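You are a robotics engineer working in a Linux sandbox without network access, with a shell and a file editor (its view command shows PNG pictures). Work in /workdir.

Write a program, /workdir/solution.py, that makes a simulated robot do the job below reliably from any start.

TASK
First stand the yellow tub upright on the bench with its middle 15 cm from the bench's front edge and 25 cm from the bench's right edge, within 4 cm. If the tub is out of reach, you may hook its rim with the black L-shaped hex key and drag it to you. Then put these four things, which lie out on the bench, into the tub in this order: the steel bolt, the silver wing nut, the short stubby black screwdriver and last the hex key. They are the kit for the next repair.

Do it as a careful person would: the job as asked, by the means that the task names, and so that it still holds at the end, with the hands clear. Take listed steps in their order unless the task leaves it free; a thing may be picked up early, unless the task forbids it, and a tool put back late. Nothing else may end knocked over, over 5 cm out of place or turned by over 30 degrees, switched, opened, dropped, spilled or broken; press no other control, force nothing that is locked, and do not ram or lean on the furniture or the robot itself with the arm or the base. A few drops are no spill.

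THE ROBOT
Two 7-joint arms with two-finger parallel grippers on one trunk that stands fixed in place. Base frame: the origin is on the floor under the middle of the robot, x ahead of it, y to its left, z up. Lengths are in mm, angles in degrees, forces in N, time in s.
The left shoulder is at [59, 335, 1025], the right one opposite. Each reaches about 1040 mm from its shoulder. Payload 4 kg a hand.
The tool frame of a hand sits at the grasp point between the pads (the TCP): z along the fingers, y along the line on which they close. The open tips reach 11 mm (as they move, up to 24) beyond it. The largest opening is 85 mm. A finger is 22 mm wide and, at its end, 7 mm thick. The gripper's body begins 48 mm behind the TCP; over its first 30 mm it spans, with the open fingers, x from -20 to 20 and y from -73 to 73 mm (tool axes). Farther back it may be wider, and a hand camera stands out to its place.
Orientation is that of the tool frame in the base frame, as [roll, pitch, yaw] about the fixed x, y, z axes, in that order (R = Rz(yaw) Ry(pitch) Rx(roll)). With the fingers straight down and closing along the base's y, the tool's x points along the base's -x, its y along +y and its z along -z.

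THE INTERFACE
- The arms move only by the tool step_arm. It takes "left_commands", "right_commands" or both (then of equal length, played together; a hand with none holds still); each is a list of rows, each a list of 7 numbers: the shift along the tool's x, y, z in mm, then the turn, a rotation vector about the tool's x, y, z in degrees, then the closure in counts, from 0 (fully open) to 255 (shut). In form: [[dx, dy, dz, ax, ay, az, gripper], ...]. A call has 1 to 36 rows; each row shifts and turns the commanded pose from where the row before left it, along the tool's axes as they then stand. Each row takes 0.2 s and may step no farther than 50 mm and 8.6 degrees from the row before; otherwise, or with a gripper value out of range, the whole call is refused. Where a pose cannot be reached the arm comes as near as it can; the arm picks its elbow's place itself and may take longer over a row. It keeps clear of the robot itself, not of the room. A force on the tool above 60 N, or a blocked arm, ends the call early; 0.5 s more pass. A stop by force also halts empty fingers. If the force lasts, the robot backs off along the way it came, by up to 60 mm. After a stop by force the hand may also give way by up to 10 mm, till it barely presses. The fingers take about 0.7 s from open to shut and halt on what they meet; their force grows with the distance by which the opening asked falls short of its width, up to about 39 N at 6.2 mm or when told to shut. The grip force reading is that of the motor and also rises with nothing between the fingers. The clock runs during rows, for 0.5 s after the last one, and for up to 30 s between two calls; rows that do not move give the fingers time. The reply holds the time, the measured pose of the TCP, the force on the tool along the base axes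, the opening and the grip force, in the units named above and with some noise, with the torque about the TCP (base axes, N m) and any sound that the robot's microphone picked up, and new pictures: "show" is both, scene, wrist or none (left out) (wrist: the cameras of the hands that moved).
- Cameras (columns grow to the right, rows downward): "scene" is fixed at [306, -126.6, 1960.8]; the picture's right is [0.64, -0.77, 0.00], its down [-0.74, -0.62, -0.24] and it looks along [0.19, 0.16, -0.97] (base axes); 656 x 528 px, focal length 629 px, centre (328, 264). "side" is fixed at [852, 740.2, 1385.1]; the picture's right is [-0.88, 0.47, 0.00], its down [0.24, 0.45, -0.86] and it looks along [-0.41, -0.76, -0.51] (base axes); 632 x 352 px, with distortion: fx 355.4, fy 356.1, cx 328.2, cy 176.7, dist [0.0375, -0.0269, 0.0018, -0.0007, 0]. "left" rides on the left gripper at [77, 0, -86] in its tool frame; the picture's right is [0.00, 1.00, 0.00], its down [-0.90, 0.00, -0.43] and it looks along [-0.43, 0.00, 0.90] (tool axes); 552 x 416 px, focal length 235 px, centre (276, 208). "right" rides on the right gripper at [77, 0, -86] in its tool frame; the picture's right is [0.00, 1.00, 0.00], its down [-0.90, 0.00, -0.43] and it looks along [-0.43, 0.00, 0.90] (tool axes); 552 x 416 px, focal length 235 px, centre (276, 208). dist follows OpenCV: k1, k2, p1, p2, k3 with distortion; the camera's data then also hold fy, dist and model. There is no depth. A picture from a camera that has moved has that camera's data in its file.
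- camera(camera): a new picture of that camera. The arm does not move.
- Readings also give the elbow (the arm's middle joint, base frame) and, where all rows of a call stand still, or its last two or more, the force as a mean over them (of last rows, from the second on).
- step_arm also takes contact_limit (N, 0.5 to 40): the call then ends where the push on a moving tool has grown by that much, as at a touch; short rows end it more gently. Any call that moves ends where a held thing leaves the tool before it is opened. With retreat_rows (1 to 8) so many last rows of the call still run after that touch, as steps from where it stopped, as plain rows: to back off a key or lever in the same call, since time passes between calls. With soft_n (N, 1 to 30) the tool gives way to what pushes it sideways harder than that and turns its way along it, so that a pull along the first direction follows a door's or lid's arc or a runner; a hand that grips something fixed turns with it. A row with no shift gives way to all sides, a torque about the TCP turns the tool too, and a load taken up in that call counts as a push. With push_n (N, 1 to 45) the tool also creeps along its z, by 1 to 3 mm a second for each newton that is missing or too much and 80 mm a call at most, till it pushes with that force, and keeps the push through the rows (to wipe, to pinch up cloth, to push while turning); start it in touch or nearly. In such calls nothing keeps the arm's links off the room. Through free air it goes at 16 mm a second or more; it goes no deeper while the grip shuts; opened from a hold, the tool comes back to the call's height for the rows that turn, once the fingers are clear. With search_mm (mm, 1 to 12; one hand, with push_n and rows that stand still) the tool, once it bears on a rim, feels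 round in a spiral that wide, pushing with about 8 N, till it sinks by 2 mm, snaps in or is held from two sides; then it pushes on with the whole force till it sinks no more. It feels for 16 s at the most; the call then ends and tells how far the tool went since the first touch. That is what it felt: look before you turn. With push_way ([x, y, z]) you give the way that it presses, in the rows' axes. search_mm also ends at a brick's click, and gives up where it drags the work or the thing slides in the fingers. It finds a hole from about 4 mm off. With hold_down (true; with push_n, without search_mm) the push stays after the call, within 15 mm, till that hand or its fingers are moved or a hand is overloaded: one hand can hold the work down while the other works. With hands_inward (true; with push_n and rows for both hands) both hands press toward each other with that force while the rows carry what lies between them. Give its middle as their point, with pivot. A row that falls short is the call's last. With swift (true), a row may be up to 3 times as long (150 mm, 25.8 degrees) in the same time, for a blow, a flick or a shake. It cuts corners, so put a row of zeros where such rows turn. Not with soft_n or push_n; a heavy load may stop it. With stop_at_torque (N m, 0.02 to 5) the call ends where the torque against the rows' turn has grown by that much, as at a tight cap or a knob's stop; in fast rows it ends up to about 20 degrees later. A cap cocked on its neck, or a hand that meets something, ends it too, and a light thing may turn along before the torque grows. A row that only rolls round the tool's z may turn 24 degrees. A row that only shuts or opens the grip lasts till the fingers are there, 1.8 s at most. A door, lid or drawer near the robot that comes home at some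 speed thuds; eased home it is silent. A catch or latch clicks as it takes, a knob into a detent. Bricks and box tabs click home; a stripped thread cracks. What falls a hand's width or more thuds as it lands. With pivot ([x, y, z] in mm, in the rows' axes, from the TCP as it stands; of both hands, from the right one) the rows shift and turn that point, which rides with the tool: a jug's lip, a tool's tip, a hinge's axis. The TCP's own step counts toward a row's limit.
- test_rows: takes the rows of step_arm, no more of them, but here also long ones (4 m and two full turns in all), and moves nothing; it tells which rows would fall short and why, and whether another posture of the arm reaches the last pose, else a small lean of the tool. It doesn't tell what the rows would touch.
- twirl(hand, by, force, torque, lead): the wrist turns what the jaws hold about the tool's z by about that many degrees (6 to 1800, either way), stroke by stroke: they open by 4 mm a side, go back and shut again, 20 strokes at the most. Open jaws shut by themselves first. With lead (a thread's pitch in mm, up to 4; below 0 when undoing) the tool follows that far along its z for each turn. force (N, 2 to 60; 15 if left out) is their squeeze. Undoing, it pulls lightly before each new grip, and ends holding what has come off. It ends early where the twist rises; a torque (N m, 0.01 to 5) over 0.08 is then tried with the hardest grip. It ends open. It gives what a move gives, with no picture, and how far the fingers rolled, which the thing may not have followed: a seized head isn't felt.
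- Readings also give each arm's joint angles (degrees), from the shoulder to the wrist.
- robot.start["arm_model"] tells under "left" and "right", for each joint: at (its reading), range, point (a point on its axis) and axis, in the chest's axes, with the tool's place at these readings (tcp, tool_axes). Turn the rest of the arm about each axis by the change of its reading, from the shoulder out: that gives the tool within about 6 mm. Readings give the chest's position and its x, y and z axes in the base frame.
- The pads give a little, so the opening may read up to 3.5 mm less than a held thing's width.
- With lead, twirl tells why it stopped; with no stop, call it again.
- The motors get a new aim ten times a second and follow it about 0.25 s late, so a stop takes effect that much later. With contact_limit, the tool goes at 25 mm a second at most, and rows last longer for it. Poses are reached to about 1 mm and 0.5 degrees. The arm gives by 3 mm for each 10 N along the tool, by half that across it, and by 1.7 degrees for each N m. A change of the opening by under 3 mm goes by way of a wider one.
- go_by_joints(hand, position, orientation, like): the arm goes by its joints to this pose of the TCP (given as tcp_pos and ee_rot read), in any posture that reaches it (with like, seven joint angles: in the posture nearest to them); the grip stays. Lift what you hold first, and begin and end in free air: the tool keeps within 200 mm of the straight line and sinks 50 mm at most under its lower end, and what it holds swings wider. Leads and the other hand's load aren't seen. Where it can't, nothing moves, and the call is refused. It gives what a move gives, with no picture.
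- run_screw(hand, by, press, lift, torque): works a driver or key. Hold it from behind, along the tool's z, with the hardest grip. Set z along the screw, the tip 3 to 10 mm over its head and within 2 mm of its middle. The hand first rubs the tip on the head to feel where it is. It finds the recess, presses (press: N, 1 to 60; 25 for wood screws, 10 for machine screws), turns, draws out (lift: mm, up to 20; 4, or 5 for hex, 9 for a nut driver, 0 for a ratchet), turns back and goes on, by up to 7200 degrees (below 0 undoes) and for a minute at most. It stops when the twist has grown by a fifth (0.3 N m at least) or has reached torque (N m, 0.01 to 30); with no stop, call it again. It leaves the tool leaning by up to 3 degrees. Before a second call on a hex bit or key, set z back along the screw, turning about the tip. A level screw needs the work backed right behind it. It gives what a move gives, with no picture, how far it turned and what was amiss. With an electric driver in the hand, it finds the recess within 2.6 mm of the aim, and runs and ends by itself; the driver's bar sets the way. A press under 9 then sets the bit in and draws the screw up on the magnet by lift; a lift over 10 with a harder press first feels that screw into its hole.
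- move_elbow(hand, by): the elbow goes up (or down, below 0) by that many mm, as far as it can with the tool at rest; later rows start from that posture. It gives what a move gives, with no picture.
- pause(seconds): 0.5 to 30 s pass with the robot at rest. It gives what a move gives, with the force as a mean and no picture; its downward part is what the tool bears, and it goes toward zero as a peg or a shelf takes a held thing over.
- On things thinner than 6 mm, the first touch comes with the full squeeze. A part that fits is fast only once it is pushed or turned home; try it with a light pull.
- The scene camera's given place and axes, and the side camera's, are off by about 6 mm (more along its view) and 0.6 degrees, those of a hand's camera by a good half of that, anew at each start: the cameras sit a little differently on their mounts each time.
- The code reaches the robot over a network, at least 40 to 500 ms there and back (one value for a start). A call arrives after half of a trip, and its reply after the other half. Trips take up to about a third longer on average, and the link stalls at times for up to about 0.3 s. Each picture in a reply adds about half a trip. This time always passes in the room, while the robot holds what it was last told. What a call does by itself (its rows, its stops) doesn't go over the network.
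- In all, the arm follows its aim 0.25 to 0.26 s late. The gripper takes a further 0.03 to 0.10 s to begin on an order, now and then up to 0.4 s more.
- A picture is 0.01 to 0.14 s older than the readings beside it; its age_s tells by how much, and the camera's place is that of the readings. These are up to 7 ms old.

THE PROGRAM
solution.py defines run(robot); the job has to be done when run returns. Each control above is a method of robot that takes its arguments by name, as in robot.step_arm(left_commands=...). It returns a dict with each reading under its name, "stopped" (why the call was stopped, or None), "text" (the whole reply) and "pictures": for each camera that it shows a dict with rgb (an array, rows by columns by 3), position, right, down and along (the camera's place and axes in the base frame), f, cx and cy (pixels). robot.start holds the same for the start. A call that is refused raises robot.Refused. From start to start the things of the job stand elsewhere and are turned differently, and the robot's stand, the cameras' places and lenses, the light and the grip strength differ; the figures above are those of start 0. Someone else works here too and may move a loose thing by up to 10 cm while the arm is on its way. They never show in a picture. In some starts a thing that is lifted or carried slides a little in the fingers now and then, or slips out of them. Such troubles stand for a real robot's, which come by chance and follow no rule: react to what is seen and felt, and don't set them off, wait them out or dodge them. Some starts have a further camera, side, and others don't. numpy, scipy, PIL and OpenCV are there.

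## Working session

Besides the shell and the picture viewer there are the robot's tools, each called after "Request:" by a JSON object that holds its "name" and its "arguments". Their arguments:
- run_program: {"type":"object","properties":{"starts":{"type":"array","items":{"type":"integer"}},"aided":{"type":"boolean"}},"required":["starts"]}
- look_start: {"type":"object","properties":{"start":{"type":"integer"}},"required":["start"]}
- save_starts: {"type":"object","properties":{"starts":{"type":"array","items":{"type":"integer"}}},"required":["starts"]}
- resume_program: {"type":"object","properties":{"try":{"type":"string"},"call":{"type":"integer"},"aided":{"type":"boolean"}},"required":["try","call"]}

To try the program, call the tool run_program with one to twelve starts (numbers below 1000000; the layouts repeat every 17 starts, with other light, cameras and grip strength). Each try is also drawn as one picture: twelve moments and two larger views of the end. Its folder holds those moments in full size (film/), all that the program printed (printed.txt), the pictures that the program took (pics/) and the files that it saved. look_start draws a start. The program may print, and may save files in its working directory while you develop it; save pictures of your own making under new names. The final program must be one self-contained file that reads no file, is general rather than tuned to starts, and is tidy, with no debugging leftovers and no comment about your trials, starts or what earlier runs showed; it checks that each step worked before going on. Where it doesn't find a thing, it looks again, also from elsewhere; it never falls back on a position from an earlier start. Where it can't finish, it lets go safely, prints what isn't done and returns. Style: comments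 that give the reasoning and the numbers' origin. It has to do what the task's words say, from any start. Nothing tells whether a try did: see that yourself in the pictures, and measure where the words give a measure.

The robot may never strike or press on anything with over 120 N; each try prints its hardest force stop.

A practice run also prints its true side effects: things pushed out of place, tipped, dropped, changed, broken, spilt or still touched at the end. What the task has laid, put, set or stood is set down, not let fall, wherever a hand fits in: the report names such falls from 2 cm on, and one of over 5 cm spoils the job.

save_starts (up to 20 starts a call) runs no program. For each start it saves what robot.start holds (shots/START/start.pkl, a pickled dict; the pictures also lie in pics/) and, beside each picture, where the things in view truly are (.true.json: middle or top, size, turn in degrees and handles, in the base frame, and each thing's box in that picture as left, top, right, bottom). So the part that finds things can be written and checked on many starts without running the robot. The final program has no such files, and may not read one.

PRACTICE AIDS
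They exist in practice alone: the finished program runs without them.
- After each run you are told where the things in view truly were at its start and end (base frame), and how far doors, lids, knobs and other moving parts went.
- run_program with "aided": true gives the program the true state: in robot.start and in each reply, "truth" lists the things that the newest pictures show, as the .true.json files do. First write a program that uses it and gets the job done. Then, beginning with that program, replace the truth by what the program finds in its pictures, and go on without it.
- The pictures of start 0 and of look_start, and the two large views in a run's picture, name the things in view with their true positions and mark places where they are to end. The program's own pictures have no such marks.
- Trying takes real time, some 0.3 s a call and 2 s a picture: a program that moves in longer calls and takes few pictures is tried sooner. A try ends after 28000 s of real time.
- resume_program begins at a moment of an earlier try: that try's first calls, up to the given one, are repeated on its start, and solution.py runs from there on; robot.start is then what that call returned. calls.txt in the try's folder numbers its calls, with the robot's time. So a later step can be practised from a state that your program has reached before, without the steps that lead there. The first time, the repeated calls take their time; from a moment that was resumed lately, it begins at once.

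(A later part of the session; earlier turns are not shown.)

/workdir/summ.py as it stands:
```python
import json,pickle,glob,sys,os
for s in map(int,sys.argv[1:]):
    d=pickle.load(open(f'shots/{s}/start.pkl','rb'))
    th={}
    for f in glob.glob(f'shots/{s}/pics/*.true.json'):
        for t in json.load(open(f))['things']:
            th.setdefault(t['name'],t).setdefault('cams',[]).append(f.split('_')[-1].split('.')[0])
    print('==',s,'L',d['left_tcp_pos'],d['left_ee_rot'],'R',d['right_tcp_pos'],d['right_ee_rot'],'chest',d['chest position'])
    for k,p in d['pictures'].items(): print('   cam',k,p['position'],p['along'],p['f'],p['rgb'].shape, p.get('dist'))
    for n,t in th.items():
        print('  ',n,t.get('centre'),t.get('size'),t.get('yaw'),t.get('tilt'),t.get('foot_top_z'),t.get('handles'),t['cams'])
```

View /workdir/v/a.png

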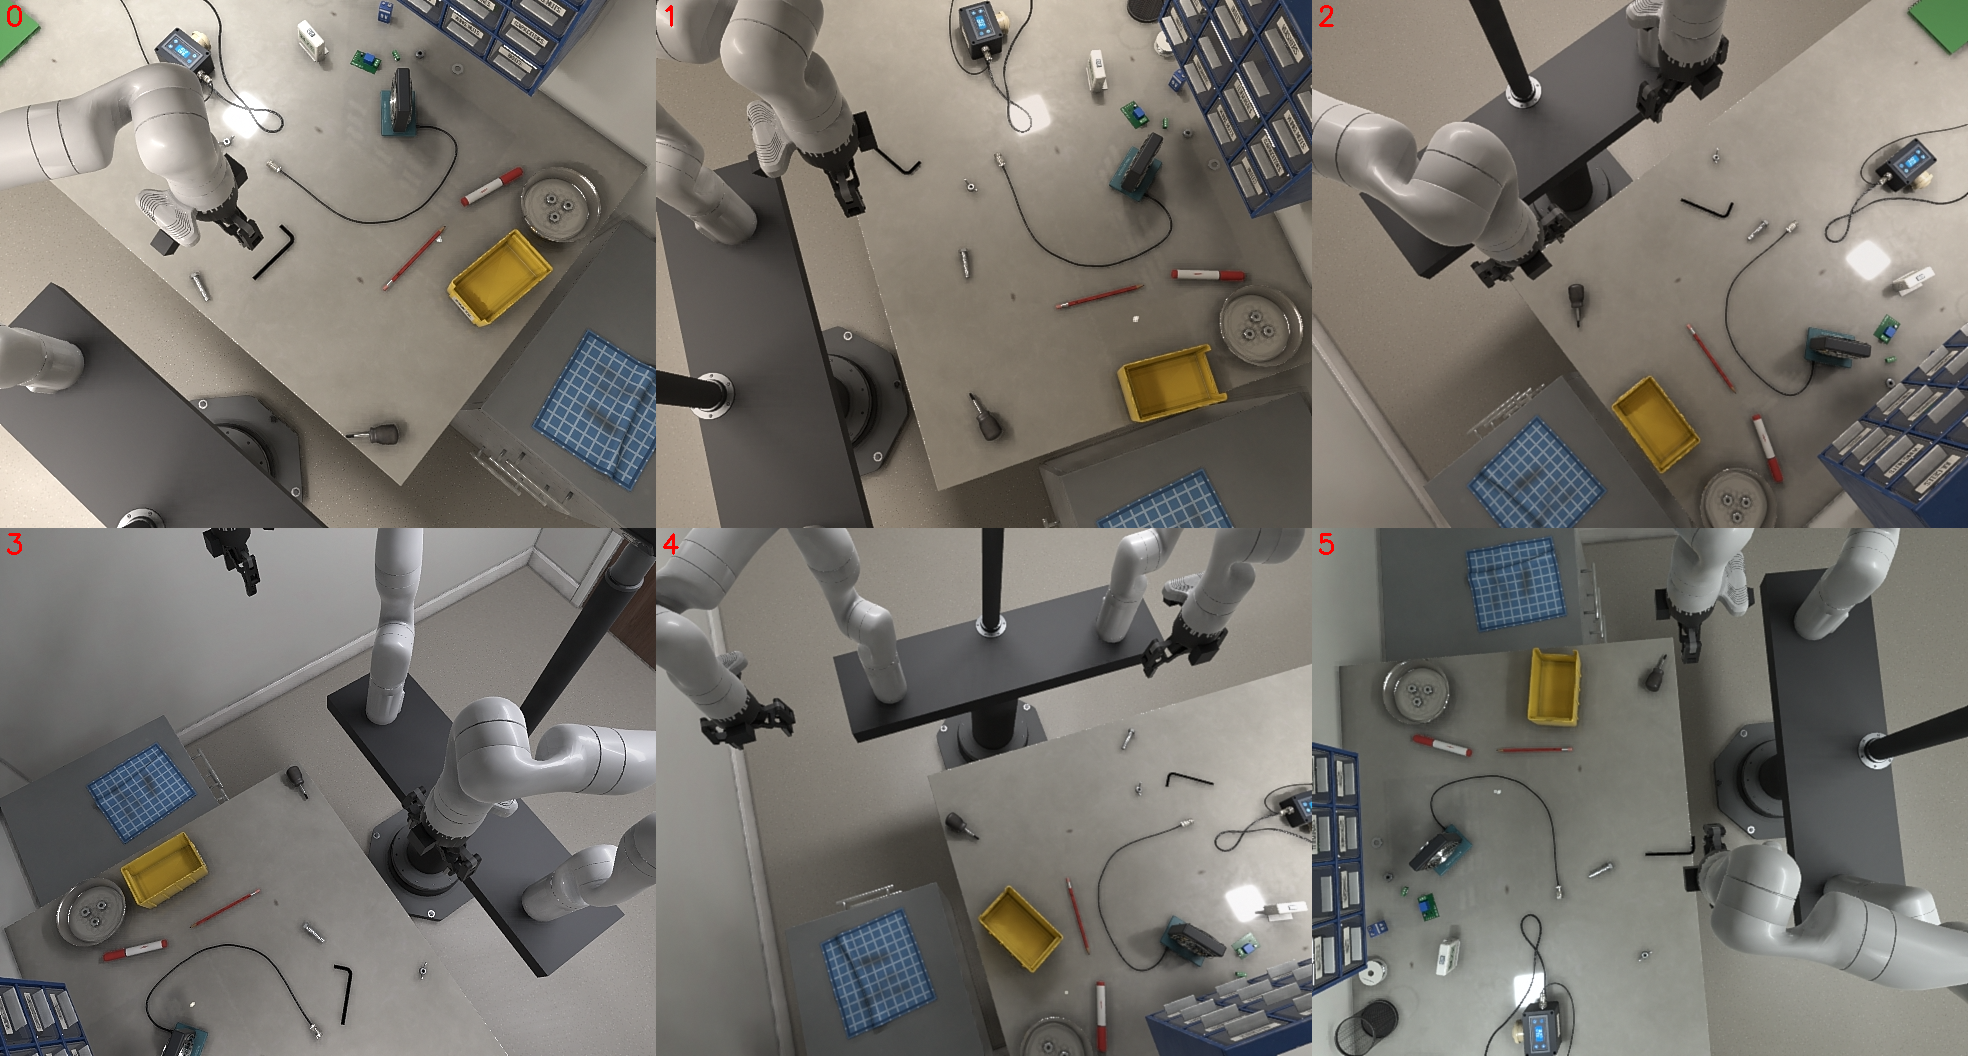

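View /workdir/v/b.png

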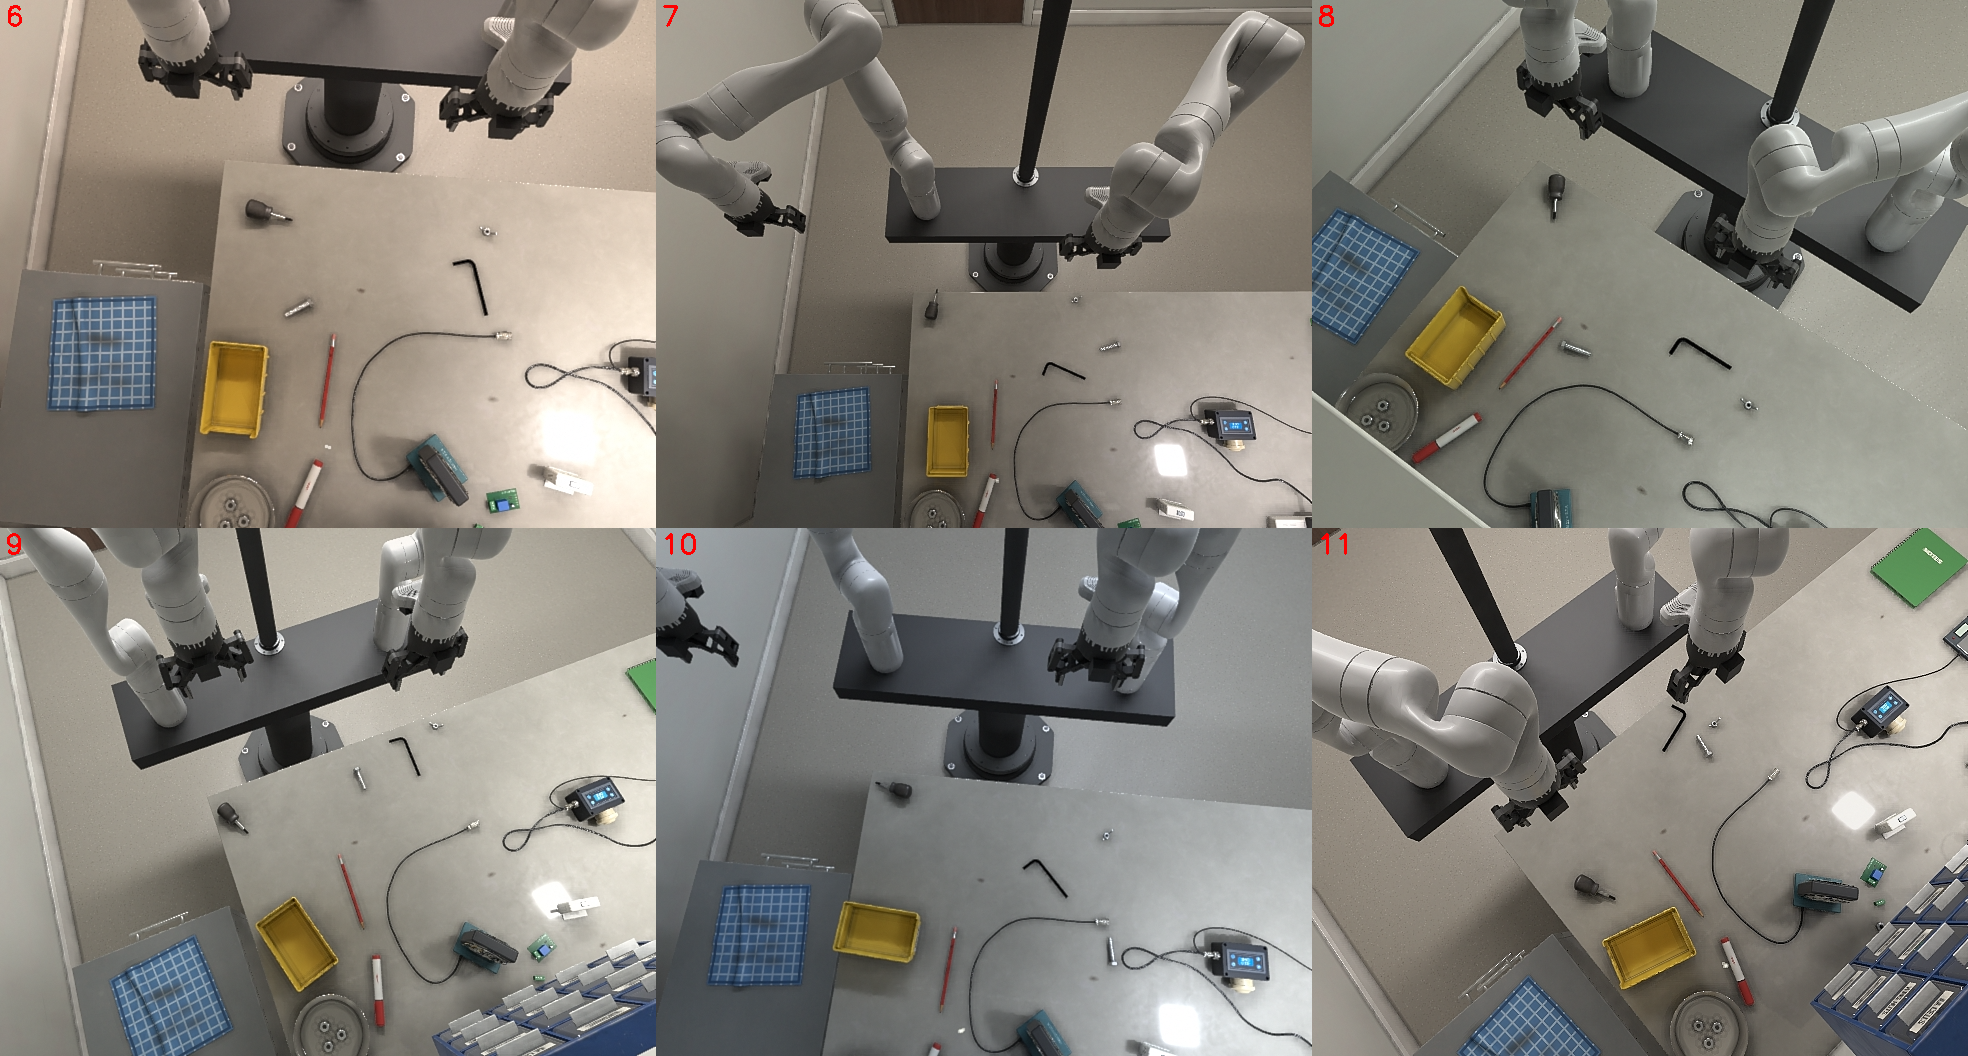

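View /workdir/v/c.png

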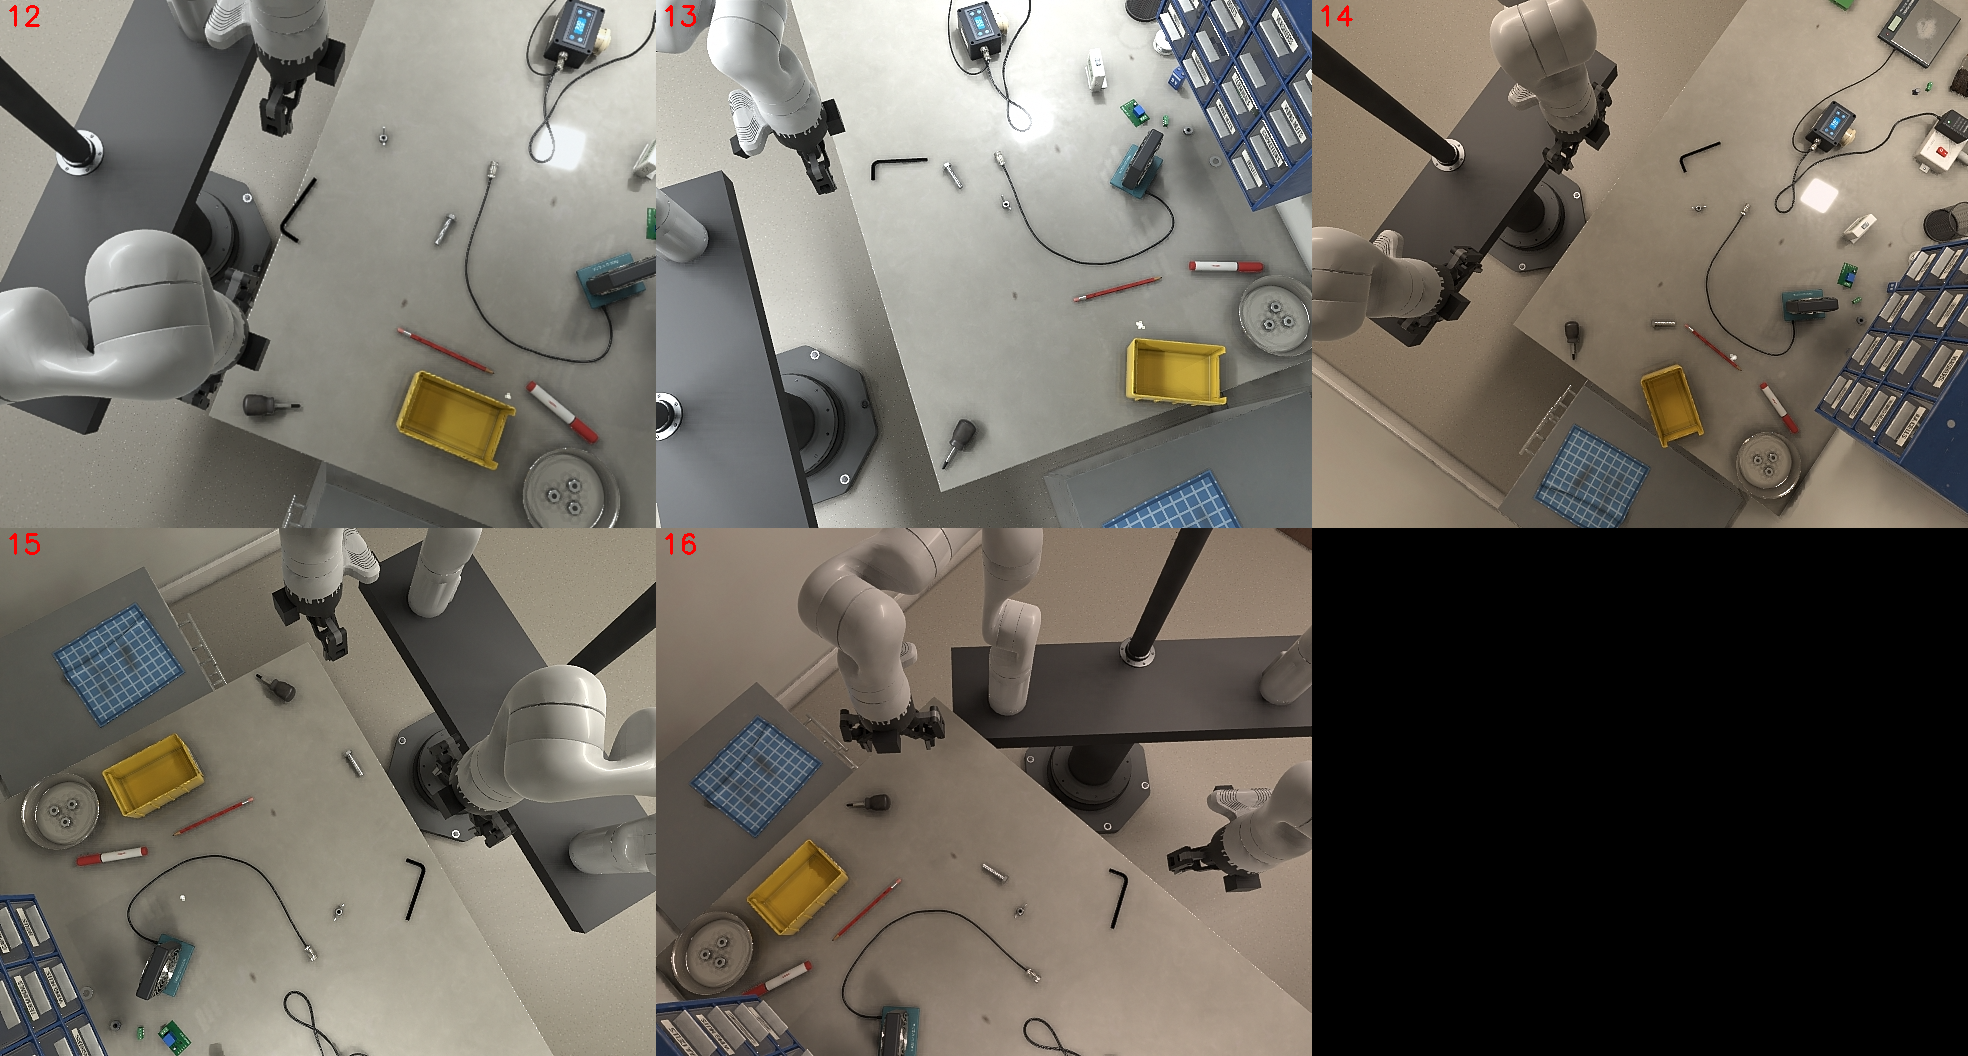

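Request:
{"name": "save_starts", "arguments": {"starts": [17,18,19,20,21,22,23,24,25,26,27,28,29,30,31,32,33,50,67,84]}}

```text
shots/17: start.pkl, pics/000_scene.true.json, pics/000_right.true.json, pics/000_left.true.json, pics/000_side.true.json
shots/18: start.pkl, pics/000_scene.true.json, pics/000_right.true.json, pics/000_left.true.json, pics/000_side.true.json
shots/19: start.pkl, pics/000_scene.true.json, pics/000_right.true.json, pics/000_left.true.json, pics/000_side.true.json
shots/20: start.pkl, pics/000_scene.true.json, pics/000_right.true.json, pics/000_left.true.json, pics/000_side.true.json
shots/21: start.pkl, pics/000_scene.true.json, pics/000_right.true.json, pics/000_left.true.json, pics/000_side.true.json
shots/22: start.pkl, pics/000_scene.true.json, pics/000_right.true.json, pics/000_left.true.json, pics/000_side.true.json
shots/23: start.pkl, pics/000_scene.true.json, pics/000_right.true.json, pics/000_left.true.json, pics/000_side.true.json
shots/24: start.pkl, pics/000_scene.true.json, pics/000_right.true.json, pics/000_left.true.json, pics/000_side.true.json
shots/25: start.pkl, pics/000_scene.true.json, pics/000_right.true.json, pics/000_left.true.json, pics/000_side.true.json
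shots/26: start.pkl, pics/000_scene.true.json, pics/000_right.true.json, pics/000_left.true.json, pics/000_side.true.json
shots/27: start.pkl, pics/000_scene.true.json, pics/000_right.true.json, pics/000_left.true.json, pics/000_side.true.json
shots/28: start.pkl, pics/000_scene.true.json, pics/000_right.true.json, pics/000_left.true.json, pics/000_side.true.json
shots/29: start.pkl, pics/000_scene.true.json, pics/000_right.true.json, pics/000_left.true.json, pics/000_side.true.json
shots/30: start.pkl, pics/000_scene.true.json, pics/000_right.true.json, pics/000_left.true.json, pics/000_side.true.json
shots/31: start.pkl, pics/000_scene.true.json, pics/000_right.true.json, pics/000_left.true.json, pics/000_side.true.json
shots/32: start.pkl, pics/000_scene.true.json, pics/000_right.true.json, pics/000_left.true.json, pics/000_side.true.json
shots/33: start.pkl, pics/000_scene.true.json, pics/000_right.true.json, pics/000_left.true.json, pics/000_side.true.json
shots/50: start.pkl, pics/000_scene.true.json, pics/000_right.true.json, pics/000_left.true.json, pics/000_side.true.json
shots/67: start.pkl, pics/000_scene.true.json, pics/000_right.true.json, pics/000_left.true.json, pics/000_side.true.json
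shots/84: start.pkl, pics/000_scene.true.json, pics/000_right.true.json, pics/000_left.true.json, pics/000_side.true.json
```

Request:
{"name": "look_start", "arguments": {"start": 16}}

```text
time: 0.0
left_tcp_pos: [540.2, -59.1, 1061.4]
left_ee_rot: [-179.9, 0.1, 180.0]
left_wrist_force: [0.1, -0.1, 0.5]
left_ft_torque: [-0.01, 0.03, 0.0]
left_gripper_width: 85.0
left_finger_force: 0.0
left_joint angles: [36.7, 47.7, -8.3, 31.2, 6.2, 101.2, 138.9]
left_elbow: [311.8, 147.3, 1309.6]
right_tcp_pos: [342.6, -532.1, 1133.1]
right_ee_rot: [180.0, 0.0, 180.0]
right_wrist_force: [-0.7, -0.4, -0.1]
right_ft_torque: [-0.05, -0.02, -0.01]
right_gripper_width: 85.3
right_finger_force: 0.1
right_joint angles: [-19.5, 4.2, 18.0, 86.3, -1.3, 89.7, -142.5]
right_elbow: [87.5, -347.2, 1441.8]
chest position: [0.2, -0.1, 1024.8]
chest axes: [[1.0, 0.0002, 0.0], [-0.0002, 1.0, 0.0], [0.0, 0.0, 1.0]]
pictures: runs/003_start16/pics/000_scene.png, runs/003_start16/pics/000_right.png, runs/003_start16/pics/000_left.png, runs/003_start16/pics/000_side.png
```

```bash
cd /workdir; python3 summ.py 0 17 1 18 6 23 13 30 16 33 50 67 84| grep -v "fan l\|cam left\|cam right"; grep -o '{"name": "work bench"[^}]*}' shots/*/pics/000_scene.true.json; for s in 0 17 18 19 20 21 22; do python3 -c "
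import pickle
d=pickle.load(open('shots/$s/start.pkl','rb'))
p=d['pictures']['left'];print(p['f'],p['cx'],p['cy'],p['rgb'].shape,p['position']-d['left_tcp_pos'],p['along'],p.keys())"; done
```

```text
== 0 L [428.4, 166.9, 1101.7] [-179.9, 0.1, 180.0] R [318.8, -565.7, 1164.5] [-180.0, 0.0, -180.0] chest [-0.0, -0.1, 1024.8]
   cam scene [ 306.  -126.6 1960.8] [ 0.1851  0.1556 -0.9703] 628.9 (528, 656, 3) None
   cam side [ 852.   740.2 1385.1] [-0.406  -0.7607 -0.5066] 355.4 (352, 632, 3) [ 0.0375 -0.0269  0.0018 -0.0007  0.    ]
   parts tub [706.0, -206.0, 835.0] [100.0, 160.0, 70.0] -101.0 0 [800.0, 870.0] [[630.0, -192.0, 834.0]] ['side', 'scene', 'right', 'left']
   bolt [344.0, 210.0, 809.0] [58.0, 20.0, 17.0] -111.0 0 [800.0, 817.0] None ['side', 'scene', 'right', 'left']
   wing nut [595.0, 372.0, 810.0] [38.0, 12.0, 19.0] 156.0 0 [800.0, 819.0] None ['side', 'scene', 'right', 'left']
   stubby screwdriver [344.0, -206.0, 816.0] [95.0, 36.0, 33.0] 133.0 0 [800.0, 833.0] [[362.0, -225.0, 816.0]] ['side', 'scene', 'right', 'left']
   large hex key [479.0, 158.0, 804.0] [114.0, 43.0, 7.0] -4.0 0 [800.0, 807.0] [[466.0, 141.0, 804.0]] ['side', 'scene', 'right', 'left']
   fan plug [616.0, 264.0, 807.0] [13.0, 14.0, 29.0] 11.0 95 [796.0, 818.0] None ['side', 'scene', 'right', 'left']
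   pencil [649.0, -62.0, 804.0] [172.0, 8.0, 8.0] -4.0 0 [800.0, 808.0] None ['side', 'scene', 'right', 'left']
== 17 L [357.8, 116.5, 1172.4] [-180.0, 0.0, -180.0] R [412.5, -203.3, 1129.4] [180.0, 0.0, -180.0] chest [-0.0, 0.0, 1024.9]
   cam scene [ 707.9  -67.8 1872. ] [-0.1651  0.1147 -0.9796] 521.7 (528, 656, 3) None
   cam side [ 571.   909.3 1292.1] [-0.1017 -0.9115 -0.3986] 413.3 (352, 632, 3) [ 0.0375 -0.0269  0.0018 -0.0007  0.    ]
   parts tub [706.0, -206.0, 835.0] [100.0, 160.0, 70.0] -101.0 0 [800.0, 870.0] [[630.0, -192.0, 834.0]] ['side', 'scene', 'right', 'left']
   bolt [344.0, 210.0, 809.0] [58.0, 20.0, 17.0] -111.0 0 [800.0, 817.0] None ['side', 'scene', 'right', 'left']
   wing nut [595.0, 372.0, 810.0] [38.0, 12.0, 19.0] 156.0 0 [800.0, 819.0] None ['side', 'scene', 'right', 'left']
   stubby screwdriver [344.0, -206.0, 816.0] [95.0, 36.0, 33.0] 133.0 0 [800.0, 833.0] [[362.0, -225.0, 816.0]] ['side', 'scene', 'right', 'left']
   large hex key [479.0, 158.0, 804.0] [114.0, 43.0, 7.0] -4.0 0 [800.0, 807.0] [[466.0, 141.0, 804.0]] ['side', 'scene', 'right', 'left']
   pencil [649.0, -62.0, 804.0] [172.0, 8.0, 8.0] -4.0 0 [800.0, 808.0] None ['side', 'scene', 'right', 'left']
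== 1 L [348.8, 141.2, 1187.3] [180.0, 0.0, 180.0] R [303.4, -578.5, 1107.5] [-180.0, 0.0, -180.0] chest [-0.2, -0.0, 1024.9]
   cam scene [ 421.5 -239.4 1977.6] [ 0.0852  0.2574 -0.9625] 629.5 (528, 656, 3) None
   cam side [ 698.6  842.7 1288.7] [-0.3107 -0.8597 -0.4055] 407.8 (352, 632, 3) [ 0.0375 -0.0269  0.0018 -0.0007  0.    ]
   parts tub [758.0, -255.0, 835.0] [100.0, 160.0, 70.0] 86.0 0 [800.0, 870.0] [[835.0, -261.0, 834.0]] ['side', 'scene', 'right', 'left']
   bolt [483.0, 80.0, 809.0] [58.0, 20.0, 17.0] -100.0 0 [800.0, 817.0] None ['side', 'scene', 'right', 'left']
   wing nut [543.0, 227.0, 810.0] [38.0, 12.0, 19.0] -64.0 0 [800.0, 819.0] None ['side', 'scene', 'right', 'left']
   stubby screwdriver [426.0, -202.0, 816.0] [95.0, 36.0, 33.0] 103.0 0 [800.0, 833.0] [[432.0, -227.0, 816.0]] ['side', 'scene', 'right', 'left']
   large hex key [418.0, 348.0, 804.0] [114.0, 43.0, 7.0] -60.0 0 [800.0, 807.0] [[397.0, 349.0, 804.0]] ['side', 'scene', 'right', 'left']
== 18 L [437.9, 140.3, 1138.1] [-180.0, 0.0, 180.0] R [401.9, -223.9, 1137.4] [179.9, 0.1, 180.0] chest [0.0, -0.1, 1024.8]
   cam scene [ 703.2  175.2 1928.3] [-0.2439 -0.1926 -0.9505] 540.5 (528, 656, 3) None
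   cam side [ 139.5 -817.6 1180.8] [ 0.4409  0.866  -0.2359] 478.6 (352, 632, 3) [ 0.0375 -0.0269  0.0018 -0.0007  0.    ]
   parts tub [758.0, -255.0, 835.0] [100.0, 160.0, 70.0] 86.0 0 [800.0, 870.0] [[835.0, -261.0, 834.0]] ['side', 'scene', 'right', 'left']
   bolt [483.0, 80.0, 809.0] [58.0, 20.0, 17.0] -100.0 0 [800.0, 817.0] None ['side', 'scene', 'right', 'left']
   wing nut [543.0, 227.0, 810.0] [38.0, 12.0, 19.0] -64.0 0 [800.0, 819.0] None ['side', 'scene', 'right', 'left']
   stubby screwdriver [426.0, -202.0, 816.0] [95.0, 36.0, 33.0] 103.0 0 [800.0, 833.0] [[432.0, -227.0, 816.0]] ['side', 'scene', 'right', 'left']
   large hex key [418.0, 348.0, 804.0] [114.0, 43.0, 7.0] -60.0 0 [800.0, 807.0] [[397.0, 349.0, 804.0]] ['side', 'scene', 'right', 'left']
   fan plug [616.0, 264.0, 807.0] [13.0, 14.0, 29.0] 11.0 95 [796.0, 818.0] None ['side', 'scene', 'right', 'left']
== 6 L [419.2, 188.7, 1083.1] [-180.0, 0.0, -180.0] R [401.6, -224.1, 1098.6] [-180.0, 0.1, 180.0] chest [-0.0, 0.2, 1024.8]
   cam scene [ 754.9  -20.2 1872.7] [-0.1273 -0.0114 -0.9918] 557.4 (528, 656, 3) None
   cam side [ 704.  -807.8 1256.1] [-0.0737  0.9378 -0.3393] 478.6 (352, 632, 3) [ 0.0375 -0.0269  0.0018 -0.0007  0.    ]
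   parts tub [848.0, -176.0, 835.0] [100.0, 160.0, 70.0] 89.0 0 [800.0, 870.0] [[925.0, -177.0, 834.0]] ['side', 'scene', 'right', 'left']
   work bench None [1640.0, 740.0] -90.0 None None None ['side', 'scene', 'right', 'left']
   bolt [693.0, -77.0, 809.0] [58.0, 20.0, 17.0] -58.0 0 [800.0, 817.0] None ['side', 'scene', 'right', 'left']
   wing nut [517.0, 276.0, 810.0] [38.0, 12.0, 19.0] -107.0 0 [800.0, 819.0] None ['side', 'scene', 'right', 'left']
   stubby screwdriver [515.0, -149.0, 816.0] [95.0, 36.0, 33.0] 80.0 0 [800.0, 833.0] [[511.0, -175.0, 816.0]] ['side', 'scene', 'right', 'left']
   large hex key [630.0, 249.0, 804.0] [114.0, 43.0, 7.0] -164.0 0 [800.0, 807.0] [[636.0, 269.0, 804.0]] ['side', 'scene', 'right', 'left']
   fan plug [716.0, 314.0, 807.0] [13.0, 14.0, 29.0] 11.0 95 [796.0, 818.0] None ['side', 'scene', 'right', 'left']
== 23 L [359.8, 109.6, 1156.1] [180.0, 0.0, 180.0] R [422.0, -182.1, 1148.1] [-180.0, 0.0, -180.0] chest [-0.1, -0.1, 1024.9]
   cam scene [ 690.9   79.2 1882.3] [-0.1701 -0.1004 -0.9803] 588.8 (528, 656, 3) None
   cam side [ 275.2 -709.9 1358.8] [ 0.3735  0.8057 -0.4597] 478.6 (352, 632, 3) [ 0.0375 -0.0269  0.0018 -0.0007  0.    ]
   parts tub [848.0, -176.0, 835.0] [100.0, 160.0, 70.0] 89.0 0 [800.0, 870.0] [[925.0, -177.0, 834.0]] ['side', 'scene', 'right', 'left']
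   bolt [693.0, -77.0, 809.0] [58.0, 20.0, 17.0] -58.0 0 [800.0, 817.0] None ['side', 'scene', 'right', 'left']
   wing nut [517.0, 276.0, 810.0] [38.0, 12.0, 19.0] -108.0 0 [800.0, 819.0] None ['side', 'scene', 'right', 'left']
   stubby screwdriver [515.0, -149.0, 816.0] [95.0, 36.0, 33.0] 80.0 0 [800.0, 833.0] [[510.0, -175.0, 816.0]] ['side', 'scene', 'right', 'left']
   large hex key [630.0, 249.0, 804.0] [114.0, 43.0, 7.0] -164.0 0 [800.0, 807.0] [[636.0, 269.0, 804.0]] ['side', 'scene', 'right', 'left']
== 13 L [407.3, 213.5, 1106.8] [-180.0, 0.0, -180.0] R [314.7, -570.0, 1182.5] [-180.0, 0.0, 180.0] chest [-0.0, -0.2, 1024.8]
   cam scene [ 502.7 -283.5 2000.6] [ 0.0911  0.2683 -0.959 ] 650.9 (528, 656, 3) None
   cam side [1019.9  771.8 1303.5] [-0.4912 -0.7933 -0.3598] 472.2 (352, 632, 3) [ 0.0375 -0.0269  0.0018 -0.0007  0.    ]
   parts tub [864.0, -243.0, 835.0] [100.0, 160.0, 70.0] 66.0 0 [800.0, 870.0] [[934.0, -275.0, 835.0]] ['side', 'scene', 'right', 'left']
   bolt [616.0, 259.0, 809.0] [58.0, 20.0, 17.0] -77.0 0 [800.0, 817.0] None ['side', 'scene', 'right', 'left']
   wing nut [695.0, 168.0, 810.0] [38.0, 12.0, 19.0] 101.0 0 [800.0, 819.0] None ['side', 'scene', 'right', 'left']
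   stubby screwdriver [461.0, -234.0, 816.0] [95.0, 36.0, 33.0] -139.0 0 [800.0, 833.0] [[481.0, -217.0, 816.0]] ['side', 'scene', 'right', 'left']
   large hex key [519.0, 312.0, 804.0] [114.0, 43.0, 7.0] 164.0 0 [800.0, 807.0] [[535.0, 325.0, 804.0]] ['side', 'scene', 'right', 'left']
   fan plug [716.0, 264.0, 807.0] [13.0, 14.0, 29.0] 11.0 95 [796.0, 818.0] None ['side', 'scene', 'right', 'left']
== 30 L [413.0, 202.0, 1160.8] [-180.0, 0.0, 180.0] R [314.8, -569.9, 1176.6] [-180.0, 0.1, -180.0] chest [-0.1, 0.1, 1024.9]
   cam scene [ 750.6 -192.7 2006.2] [-0.1745 -0.0511 -0.9833] 421.7 (528, 656, 3) None
   cam side [ 305.8 1204.  1221.1] [ 0.1714 -0.9588 -0.2266] 478.6 (352, 632, 3) [ 0.0375 -0.0269  0.0018 -0.0007  0.    ]
   parts tub [864.0, -243.0, 835.0] [100.0, 160.0, 70.0] 66.0 0 [800.0, 870.0] [[934.0, -275.0, 835.0]] ['side', 'scene', 'right', 'left']
   bolt [616.0, 259.0, 809.0] [58.0, 20.0, 17.0] -77.0 0 [800.0, 817.0] None ['side', 'scene', 'right', 'left']
   wing nut [695.0, 168.0, 810.0] [38.0, 12.0, 19.0] 101.0 0 [800.0, 819.0] None ['side', 'scene', 'right', 'left']
   stubby screwdriver [461.0, -234.0, 816.0] [95.0, 36.0, 33.0] -139.0 0 [800.0, 833.0] [[481.0, -217.0, 816.0]] ['side', 'scene', 'right', 'left']
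   large hex key [519.0, 312.0, 804.0] [114.0, 43.0, 7.0] 164.0 0 [800.0, 807.0] [[535.0, 325.0, 804.0]] ['side', 'scene', 'right', 'left']
== 16 L [540.2, -59.1, 1061.4] [-179.9, 0.1, 180.0] R [342.6, -532.1, 1133.1] [180.0, 0.0, 180.0] chest [0.2, -0.1, 1024.8]
   cam scene [ 686.3 -419.6 1898.1] [-0.3144  0.0114 -0.9492] 532.9 (528, 656, 3) None
   cam side [-300.1 -843.1 1299.1] [ 0.8548  0.3587 -0.3752] 478.6 (352, 632, 3) [ 0.0375 -0.0269  0.0018 -0.0007  0.    ]
   parts tub [513.0, -767.0, 835.0] [100.0, 160.0, 70.0] -135.0 0 [800.0, 870.0] [[458.0, -713.0, 834.0]] ['side', 'scene', 'right', 'left']
   work bench None [1640.0, 740.0] -135.0 None None None ['side', 'scene', 'right', 'left']
   bolt [492.0, -383.0, 809.0] [58.0, 20.0, 17.0] -127.0 0 [800.0, 817.0] None ['side', 'scene', 'right', 'left']
   wing nut [571.0, -336.0, 810.0] [38.0, 12.0, 19.0] 135.0 0 [800.0, 819.0] None ['side', 'scene', 'right', 'left']
   stubby screwdriver [336.0, -644.0, 816.0] [95.0, 36.0, 33.0] -89.0 0 [800.0, 833.0] [[336.0, -618.0, 816.0]] ['side', 'scene', 'right', 'left']
   large hex key [553.0, -150.0, 804.0] [114.0, 43.0, 7.0] 157.0 0 [800.0, 807.0] [[570.0, -138.0, 804.0]] ['side', 'scene', 'right', 'left']
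   fan plug [694.0, -319.0, 807.0] [13.0, 14.0, 29.0] -34.0 95 [796.0, 818.0] None ['side', 'scene', 'right', 'left']
   pencil [554.0, -641.0, 804.0] [172.0, 8.0, 8.0] -49.0 0 [800.0, 808.0] None ['side', 'scene', 'right', 'left']
   heater plug [885.0, -195.0, 832.0] [13.0, 14.0, 29.0] 59.0 90 [826.0, 839.0] None ['side', 'scene', 'right', 'left']
   heater lock ring [892.0, -188.0, 832.0] None None None None [[892.0, -188.0, 832.0]] ['side', 'scene', 'right', 'left']
== 33 L [454.0, -72.2, 1061.0] [-180.0, 0.0, 180.0] R [163.5, -658.8, 1113.5] [-180.0, 0.0, 180.0] chest [-0.1, -0.2, 1024.9]
   cam scene [ 688.6 -175.9 1853.4] [-0.2677 -0.2827 -0.9211] 548.5 (528, 656, 3) None
   cam side [ -199.1 -1101.4  1203.2] [ 0.7103  0.6562 -0.2547] 478.6 (352, 632, 3) [ 0.0375 -0.0269  0.0018 -0.0007  0.    ]
   parts tub [513.0, -767.0, 835.0] [100.0, 160.0, 70.0] -135.0 0 [800.0, 870.0] [[458.0, -713.0, 834.0]] ['side', 'scene', 'right', 'left']
   work bench None [1640.0, 740.0] -135.0 None None None ['side', 'scene', 'right', 'left']
   bolt [492.0, -383.0, 809.0] [58.0, 20.0, 17.0] -127.0 0 [800.0, 817.0] None ['side', 'scene', 'right', 'left']
   wing nut [571.0, -337.0, 810.0] [38.0, 12.0, 19.0] 135.0 0 [800.0, 819.0] None ['side', 'scene', 'right', 'left']
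   stubby screwdriver [336.0, -644.0, 816.0] [95.0, 36.0, 33.0] -89.0 0 [800.0, 833.0] [[336.0, -618.0, 816.0]] ['side', 'scene', 'right', 'left']
   large hex key [553.0, -150.0, 804.0] [114.0, 43.0, 7.0] 157.0 0 [800.0, 807.0] [[570.0, -138.0, 804.0]] ['side', 'scene', 'right', 'left']
   fan plug [693.0, -320.0, 807.0] [13.0, 14.0, 29.0] -34.0 95 [796.0, 818.0] None ['side', 'scene', 'right', 'left']
== 50 L [459.7, -3.4, 1169.9] [-180.0, 0.0, -180.0] R [433.5, -584.4, 1101.2] [180.0, 0.0, -180.0] chest [0.1, -0.0, 1024.8]
   cam scene [ 475.1 -275.7 1913.2] [-0.0945 -0.1113 -0.9893] 576.2 (528, 656, 3) None
   cam side [1388.6  416.2 1244.3] [-0.7673 -0.6009 -0.2242] 478.6 (352, 632, 3) [ 0.0375 -0.0269  0.0018 -0.0007  0.    ]
   parts tub [513.0, -767.0, 835.0] [100.0, 160.0, 70.0] -135.0 0 [800.0, 870.0] [[458.0, -713.0, 834.0]] ['side', 'scene', 'right', 'left']
   bolt [492.0, -383.0, 809.0] [58.0, 20.0, 17.0] -127.0 0 [800.0, 817.0] None ['side', 'scene', 'right', 'left']
   wing nut [571.0, -336.0, 810.0] [38.0, 12.0, 19.0] 135.0 0 [800.0, 819.0] None ['side', 'scene', 'right', 'left']
   stubby screwdriver [336.0, -644.0, 816.0] [95.0, 36.0, 33.0] -89.0 0 [800.0, 833.0] [[336.0, -618.0, 816.0]] ['side', 'scene', 'right', 'left']
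   large hex key [553.0, -150.0, 804.0] [114.0, 43.0, 7.0] 157.0 0 [800.0, 807.0] [[570.0, -138.0, 804.0]] ['side', 'scene', 'right', 'left']
   pencil [554.0, -641.0, 804.0] [172.0, 8.0, 8.0] -49.0 0 [800.0, 808.0] None ['side', 'scene', 'right', 'left']
   third right small parts cabinet drawer [792.0, -785.0, 1102.0] None None None None [[733.0, -726.0, 1117.0]] ['side', 'scene', 'right', 'left']
   bottom right small parts cabinet drawer [792.0, -785.0, 1029.0] None None None None [[733.0, -726.0, 1044.0]] ['side', 'scene', 'right', 'left']
   second right small parts cabinet drawer [792.0, -785.0, 1175.0] None None None None [[733.0, -726.0, 1190.0]] ['side', 'scene', 'right', 'left']
   fan rotor [789.0, -575.0, 856.0] None None None None None ['side', 'scene', 'right', 'left']
   top right small parts cabinet drawer [792.0, -785.0, 1248.0] None None None None [[733.0, -726.0, 1263.0]] ['side', 'scene', 'right', 'left']
   cooling fan [789.0, -576.0, 851.0] [100.0, 70.0, 102.0] 175.0 0 [800.0, 902.0] None ['side', 'scene', 'right', 'left']
   third third small parts cabinet drawer [860.0, -716.0, 1102.0] None None None None [[802.0, -658.0, 1117.0]] ['side', 'scene', 'right', 'left']
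   marker pen [683.0, -810.0, 809.0] [135.0, 20.0, 18.0] -65.0 0 [800.0, 818.0] None ['side', 'scene', 'right', 'left']
== 67 L [543.3, -10.7, 1061.0] [-180.0, 0.0, 180.0] R [424.9, -460.8, 1125.1] [-180.0, 0.0, -180.0] chest [0.0, 0.1, 1024.9]
   cam scene [ 357.3 -228.8 2272.2] [ 0.0746 -0.1212 -0.9898] 631.9 (528, 656, 3) None
   cam side [-329.5 -821.  1225.4] [ 0.867  0.406 -0.289] 478.6 (352, 632, 3) [ 0.0375 -0.0269  0.0018 -0.0007  0.    ]
   parts tub [513.0, -767.0, 835.0] [100.0, 160.0, 70.0] -135.0 0 [800.0, 870.0] [[458.0, -713.0, 834.0]] ['side', 'scene', 'right', 'left']
   work bench None [1640.0, 740.0] -135.0 None None None ['side', 'scene', 'right', 'left']
   bolt [492.0, -383.0, 809.0] [58.0, 20.0, 17.0] -127.0 0 [800.0, 817.0] None ['side', 'scene', 'right', 'left']
   wing nut [571.0, -337.0, 810.0] [38.0, 12.0, 19.0] 135.0 0 [800.0, 819.0] None ['side', 'scene', 'right', 'left']
   stubby screwdriver [336.0, -644.0, 816.0] [95.0, 36.0, 33.0] -89.0 0 [800.0, 833.0] [[336.0, -618.0, 816.0]] ['side', 'scene', 'right', 'left']
   large hex key [553.0, -150.0, 804.0] [114.0, 43.0, 7.0] 157.0 0 [800.0, 807.0] [[570.0, -138.0, 804.0]] ['side', 'scene', 'right', 'left']
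   pencil [554.0, -641.0, 804.0] [172.0, 8.0, 8.0] -49.0 0 [800.0, 808.0] None ['side', 'scene', 'right', 'left']
   fan plug [693.0, -320.0, 807.0] [13.0, 14.0, 29.0] -34.0 95 [796.0, 818.0] None ['side', 'scene', 'right', 'left']
   capacitor [770.0, -738.0, 1092.0] [13.0, 13.0, 14.0] -135.0 0 [1085.0, 1099.0] None ['side', 'scene', 'right', 'left']
== 84 L [457.2, -50.3, 1160.2] [-180.0, 0.0, 180.0] R [407.8, -436.2, 1095.1] [-180.0, 0.1, -180.0] chest [-0.2, -0.2, 1024.8]
   cam scene [ 466.5 -694.6 2240.4] [-0.0172  0.2152 -0.9764] 598.6 (528, 656, 3) None
   cam side [ 768.9  441.9 1159.5] [-0.4475 -0.8565 -0.2571] 461.2 (352, 632, 3) [ 0.0375 -0.0269  0.0018 -0.0007  0.    ]
   parts tub [513.0, -767.0, 835.0] [100.0, 160.0, 70.0] -135.0 0 [800.0, 870.0] [[458.0, -713.0, 834.0]] ['side', 'scene', 'right', 'left']
   work bench None [1640.0, 740.0] -135.0 None None None ['side', 'scene', 'right', 'left']
   bolt [492.0, -383.0, 809.0] [58.0, 20.0, 17.0] -127.0 0 [800.0, 817.0] None ['side', 'scene', 'right', 'left']
   wing nut [571.0, -336.0, 810.0] [38.0, 12.0, 19.0] 135.0 0 [800.0, 819.0] None ['side', 'scene', 'right', 'left']
   stubby screwdriver [336.0, -644.0, 816.0] [95.0, 36.0, 33.0] -89.0 0 [800.0, 833.0] [[336.0, -618.0, 816.0]] ['side', 'scene', 'right', 'left']
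   large hex key [553.0, -150.0, 804.0] [114.0, 43.0, 7.0] 157.0 0 [800.0, 807.0] [[570.0, -138.0, 804.0]] ['side', 'scene', 'right', 'left']
   pencil [554.0, -641.0, 804.0] [172.0, 8.0, 8.0] -49.0 0 [800.0, 808.0] None ['side', 'scene', 'right', 'left']
   fan plug [694.0, -319.0, 807.0] [13.0, 14.0, 29.0] -34.0 95 [796.0, 818.0] None ['side', 'scene', 'right', 'left']
shots/16/pics/000_scene.true.json:{"name": "work bench", "top": [955.0, -177.0, 800.0], "size": [1640.0, 740.0], "yaw": -135.0}
shots/27/pics/000_scene.true.json:{"name": "work bench", "top": [800.0, 550.0, 800.0], "size": [1640.0, 740.0], "yaw": -90.0}
shots/33/pics/000_scene.true.json:{"name": "work bench", "top": [955.0, -177.0, 800.0], "size": [1640.0, 740.0], "yaw": -135.0}
shots/6/pics/000_scene.true.json:{"name": "work bench", "top": [800.0, 600.0, 800.0], "size": [1640.0, 740.0], "yaw": -90.0}
shots/67/pics/000_scene.true.json:{"name": "work bench", "top": [955.0, -177.0, 800.0], "size": [1640.0, 740.0], "yaw": -135.0}
shots/7/pics/000_scene.true.json:{"name": "work bench", "top": [750.0, 500.0, 800.0], "size": [1640.0, 740.0], "yaw": -90.0}
shots/8/pics/000_scene.true.json:{"name": "work bench", "top": [750.0, 500.0, 800.0], "size": [1640.0, 740.0], "yaw": -90.0}
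shots/84/pics/000_scene.true.json:{"name": "work bench", "top": [955.0, -177.0, 800.0], "size": [1640.0, 740.0], "yaw": -135.0}
shots/9/pics/000_scene.true.json:{"name": "work bench", "top": [750.0, 550.0, 800.0], "size": [1640.0, 740.0], "yaw": -90.0}
235.4 276.0 208.0 (416, 552, 3) [-76.1   0.4  86.8] [ 4.307e-01 -8.000e-04 -9.024e-01] dict_keys(['position', 'right', 'down', 'along', 'f', 'cx', 'cy', 'age_s', 'rgb'])
235.4 276.0 208.0 (416, 552, 3) [-77.5   0.4  87. ] [ 4.298e-01  1.000e-04 -9.029e-01] dict_keys(['position', 'right', 'down', 'along', 'f', 'cx', 'cy', 'age_s', 'rgb'])
235.4 276.0 208.0 (416, 552, 3) [-76.3   0.4  87.5] [ 0.4297  0.0017 -0.903 ] dict_keys(['position', 'right', 'down', 'along', 'f', 'cx', 'cy', 'age_s', 'rgb'])
235.4 276.0 208.0 (416, 552, 3) [-77.2   0.2  87.1] [ 4.301e-01 -4.000e-04 -9.028e-01] dict_keys(['position', 'right', 'down', 'along', 'f', 'cx', 'cy', 'age_s', 'rgb'])
235.4 276.0 208.0 (416, 552, 3) [-77.2  -0.4  86.9] [ 0.4308  0.001  -0.9025] dict_keys(['position', 'right', 'down', 'along', 'f', 'cx', 'cy', 'age_s', 'rgb'])
235.4 276.0 208.0 (416, 552, 3) [-77.3  -0.3  87.1] [ 0.431  -0.0016 -0.9023] dict_keys(['position', 'right', 'down', 'along', 'f', 'cx', 'cy', 'age_s', 'rgb'])
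235.4 276.0 208.0 (416, 552, 3) [-77.    0.5  86.9] [ 4.285e-01 -1.000e-04 -9.035e-01] dict_keys(['position', 'right', 'down', 'along', 'f', 'cx', 'cy', 'age_s', 'rgb'])
```

View /workdir/runs/003_start16/pics/000_scene.png

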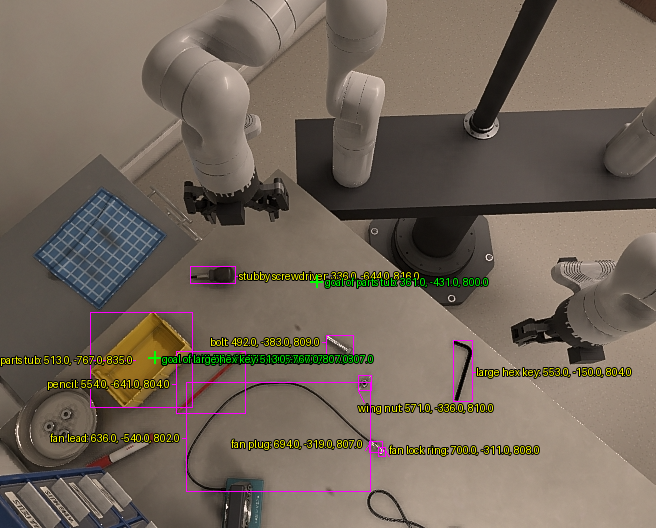

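```bash
cd /workdir; cat > solution.py <<'E'
import numpy as np, pickle, time
from scipy.spatial.transform import Rotation as Rot

def pose(r,h):
    return np.array(r[h+'_tcp_pos'],float), Rot.from_euler('xyz',r[h+'_ee_rot'],degrees=True)
def down(yaw,tilt=0):
    return Rot.from_euler('xyz',[180,0,yaw],degrees=True)*Rot.from_euler('y',tilt,degrees=True)
def rows(p0,R0,p1,R1,g,mm=40,deg=8):
    rv=(R0.inv()*R1).as_rotvec()
    n=max(1,int(np.ceil(max(np.linalg.norm(p1-p0)/mm,np.degrees(np.linalg.norm(rv))/deg))))
    out=[];R=R0
    for i in range(n):
        out.append([*map(float,R.inv().apply((p1-p0)/n)),*map(float,np.degrees(rv/n)),g]);R=R*Rot.from_rotvec(rv/n)
    return out
def run(robot):
    r=robot.start
    print(r.keys()); print(r['truth'])
    T={t['name']:t for t in (r['truth'] if isinstance(r['truth'],list) else r['truth']['things'])}
    def go(h,p,R,g=0,show=None,**k):
        nonlocal r
        p0,R0=pose(r,h)
        rw=rows(p0,R0,np.array(p,float),R,g)+[[0]*6+[g]]*2
        t=time.time()
        while rw:
            kw=dict(k)
            if show and len(rw)<=36: kw['show']=show
            r=robot.step_arm(**{h+'_commands':rw[:36]},**kw); rw=rw[36:]
        print(h,p,'->',r[h+'_tcp_pos'],r[h+'_ee_rot'],r[h+'_joint angles'],r['stopped'],r['time'],r[h+'_gripper_width'],round(time.time()-t,1))
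    p0,R0=pose(r,'right')
    t=robot.test_rows(right_commands=rows(p0,R0,np.array([900,-300,900.]),down(180),0,400,80)); print(t)
    t=robot.test_rows(right_commands=rows(p0,R0,np.array([600,-300,900.]),down(180),0,400,80)); print(t)
    t=robot.test_rows(right_commands=rows(p0,R0,np.array([600,-300,900.]),down(90),0,400,80)); print(t)
    t=robot.test_rows(right_commands=rows(p0,R0,np.array([600,-300,900.]),down(270),0,400,80)); print(t)
    for n in ['bolt','wing nut','large hex key','fan plug']:
        c=T[n]['centre']
        go('left',[c[0]+40,c[1],950],down(180),show='wrist')
        go('left',[c[0]+20,c[1],870],down(180),show='wrist')
        go('left',[c[0],c[1],950],down(180))
    print(r['text'])
    go('left',[450,300,1000],down(180),g=0,show='both')
    for g in [64,128,192,220,255]:
        go('left',[450,300,1000],down(180),g=g,show='wrist')
    for n in ['stubby screwdriver','parts tub']:
        c=T[n]['centre']
        go('right',[c[0]+20,c[1],1020],down(180),show='wrist')
        go('right',[c[0]+20,c[1],930],down(180),show='wrist')
    go('right',[c[0]-100,c[1],950],down(180),show='wrist')
    go('right',[c[0]-120,c[1],870],down(180,-0),show='wrist')
    r2=robot.camera(camera='side'); print(r2.keys(), r2['text'])
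E
```

```text
(no output)
```

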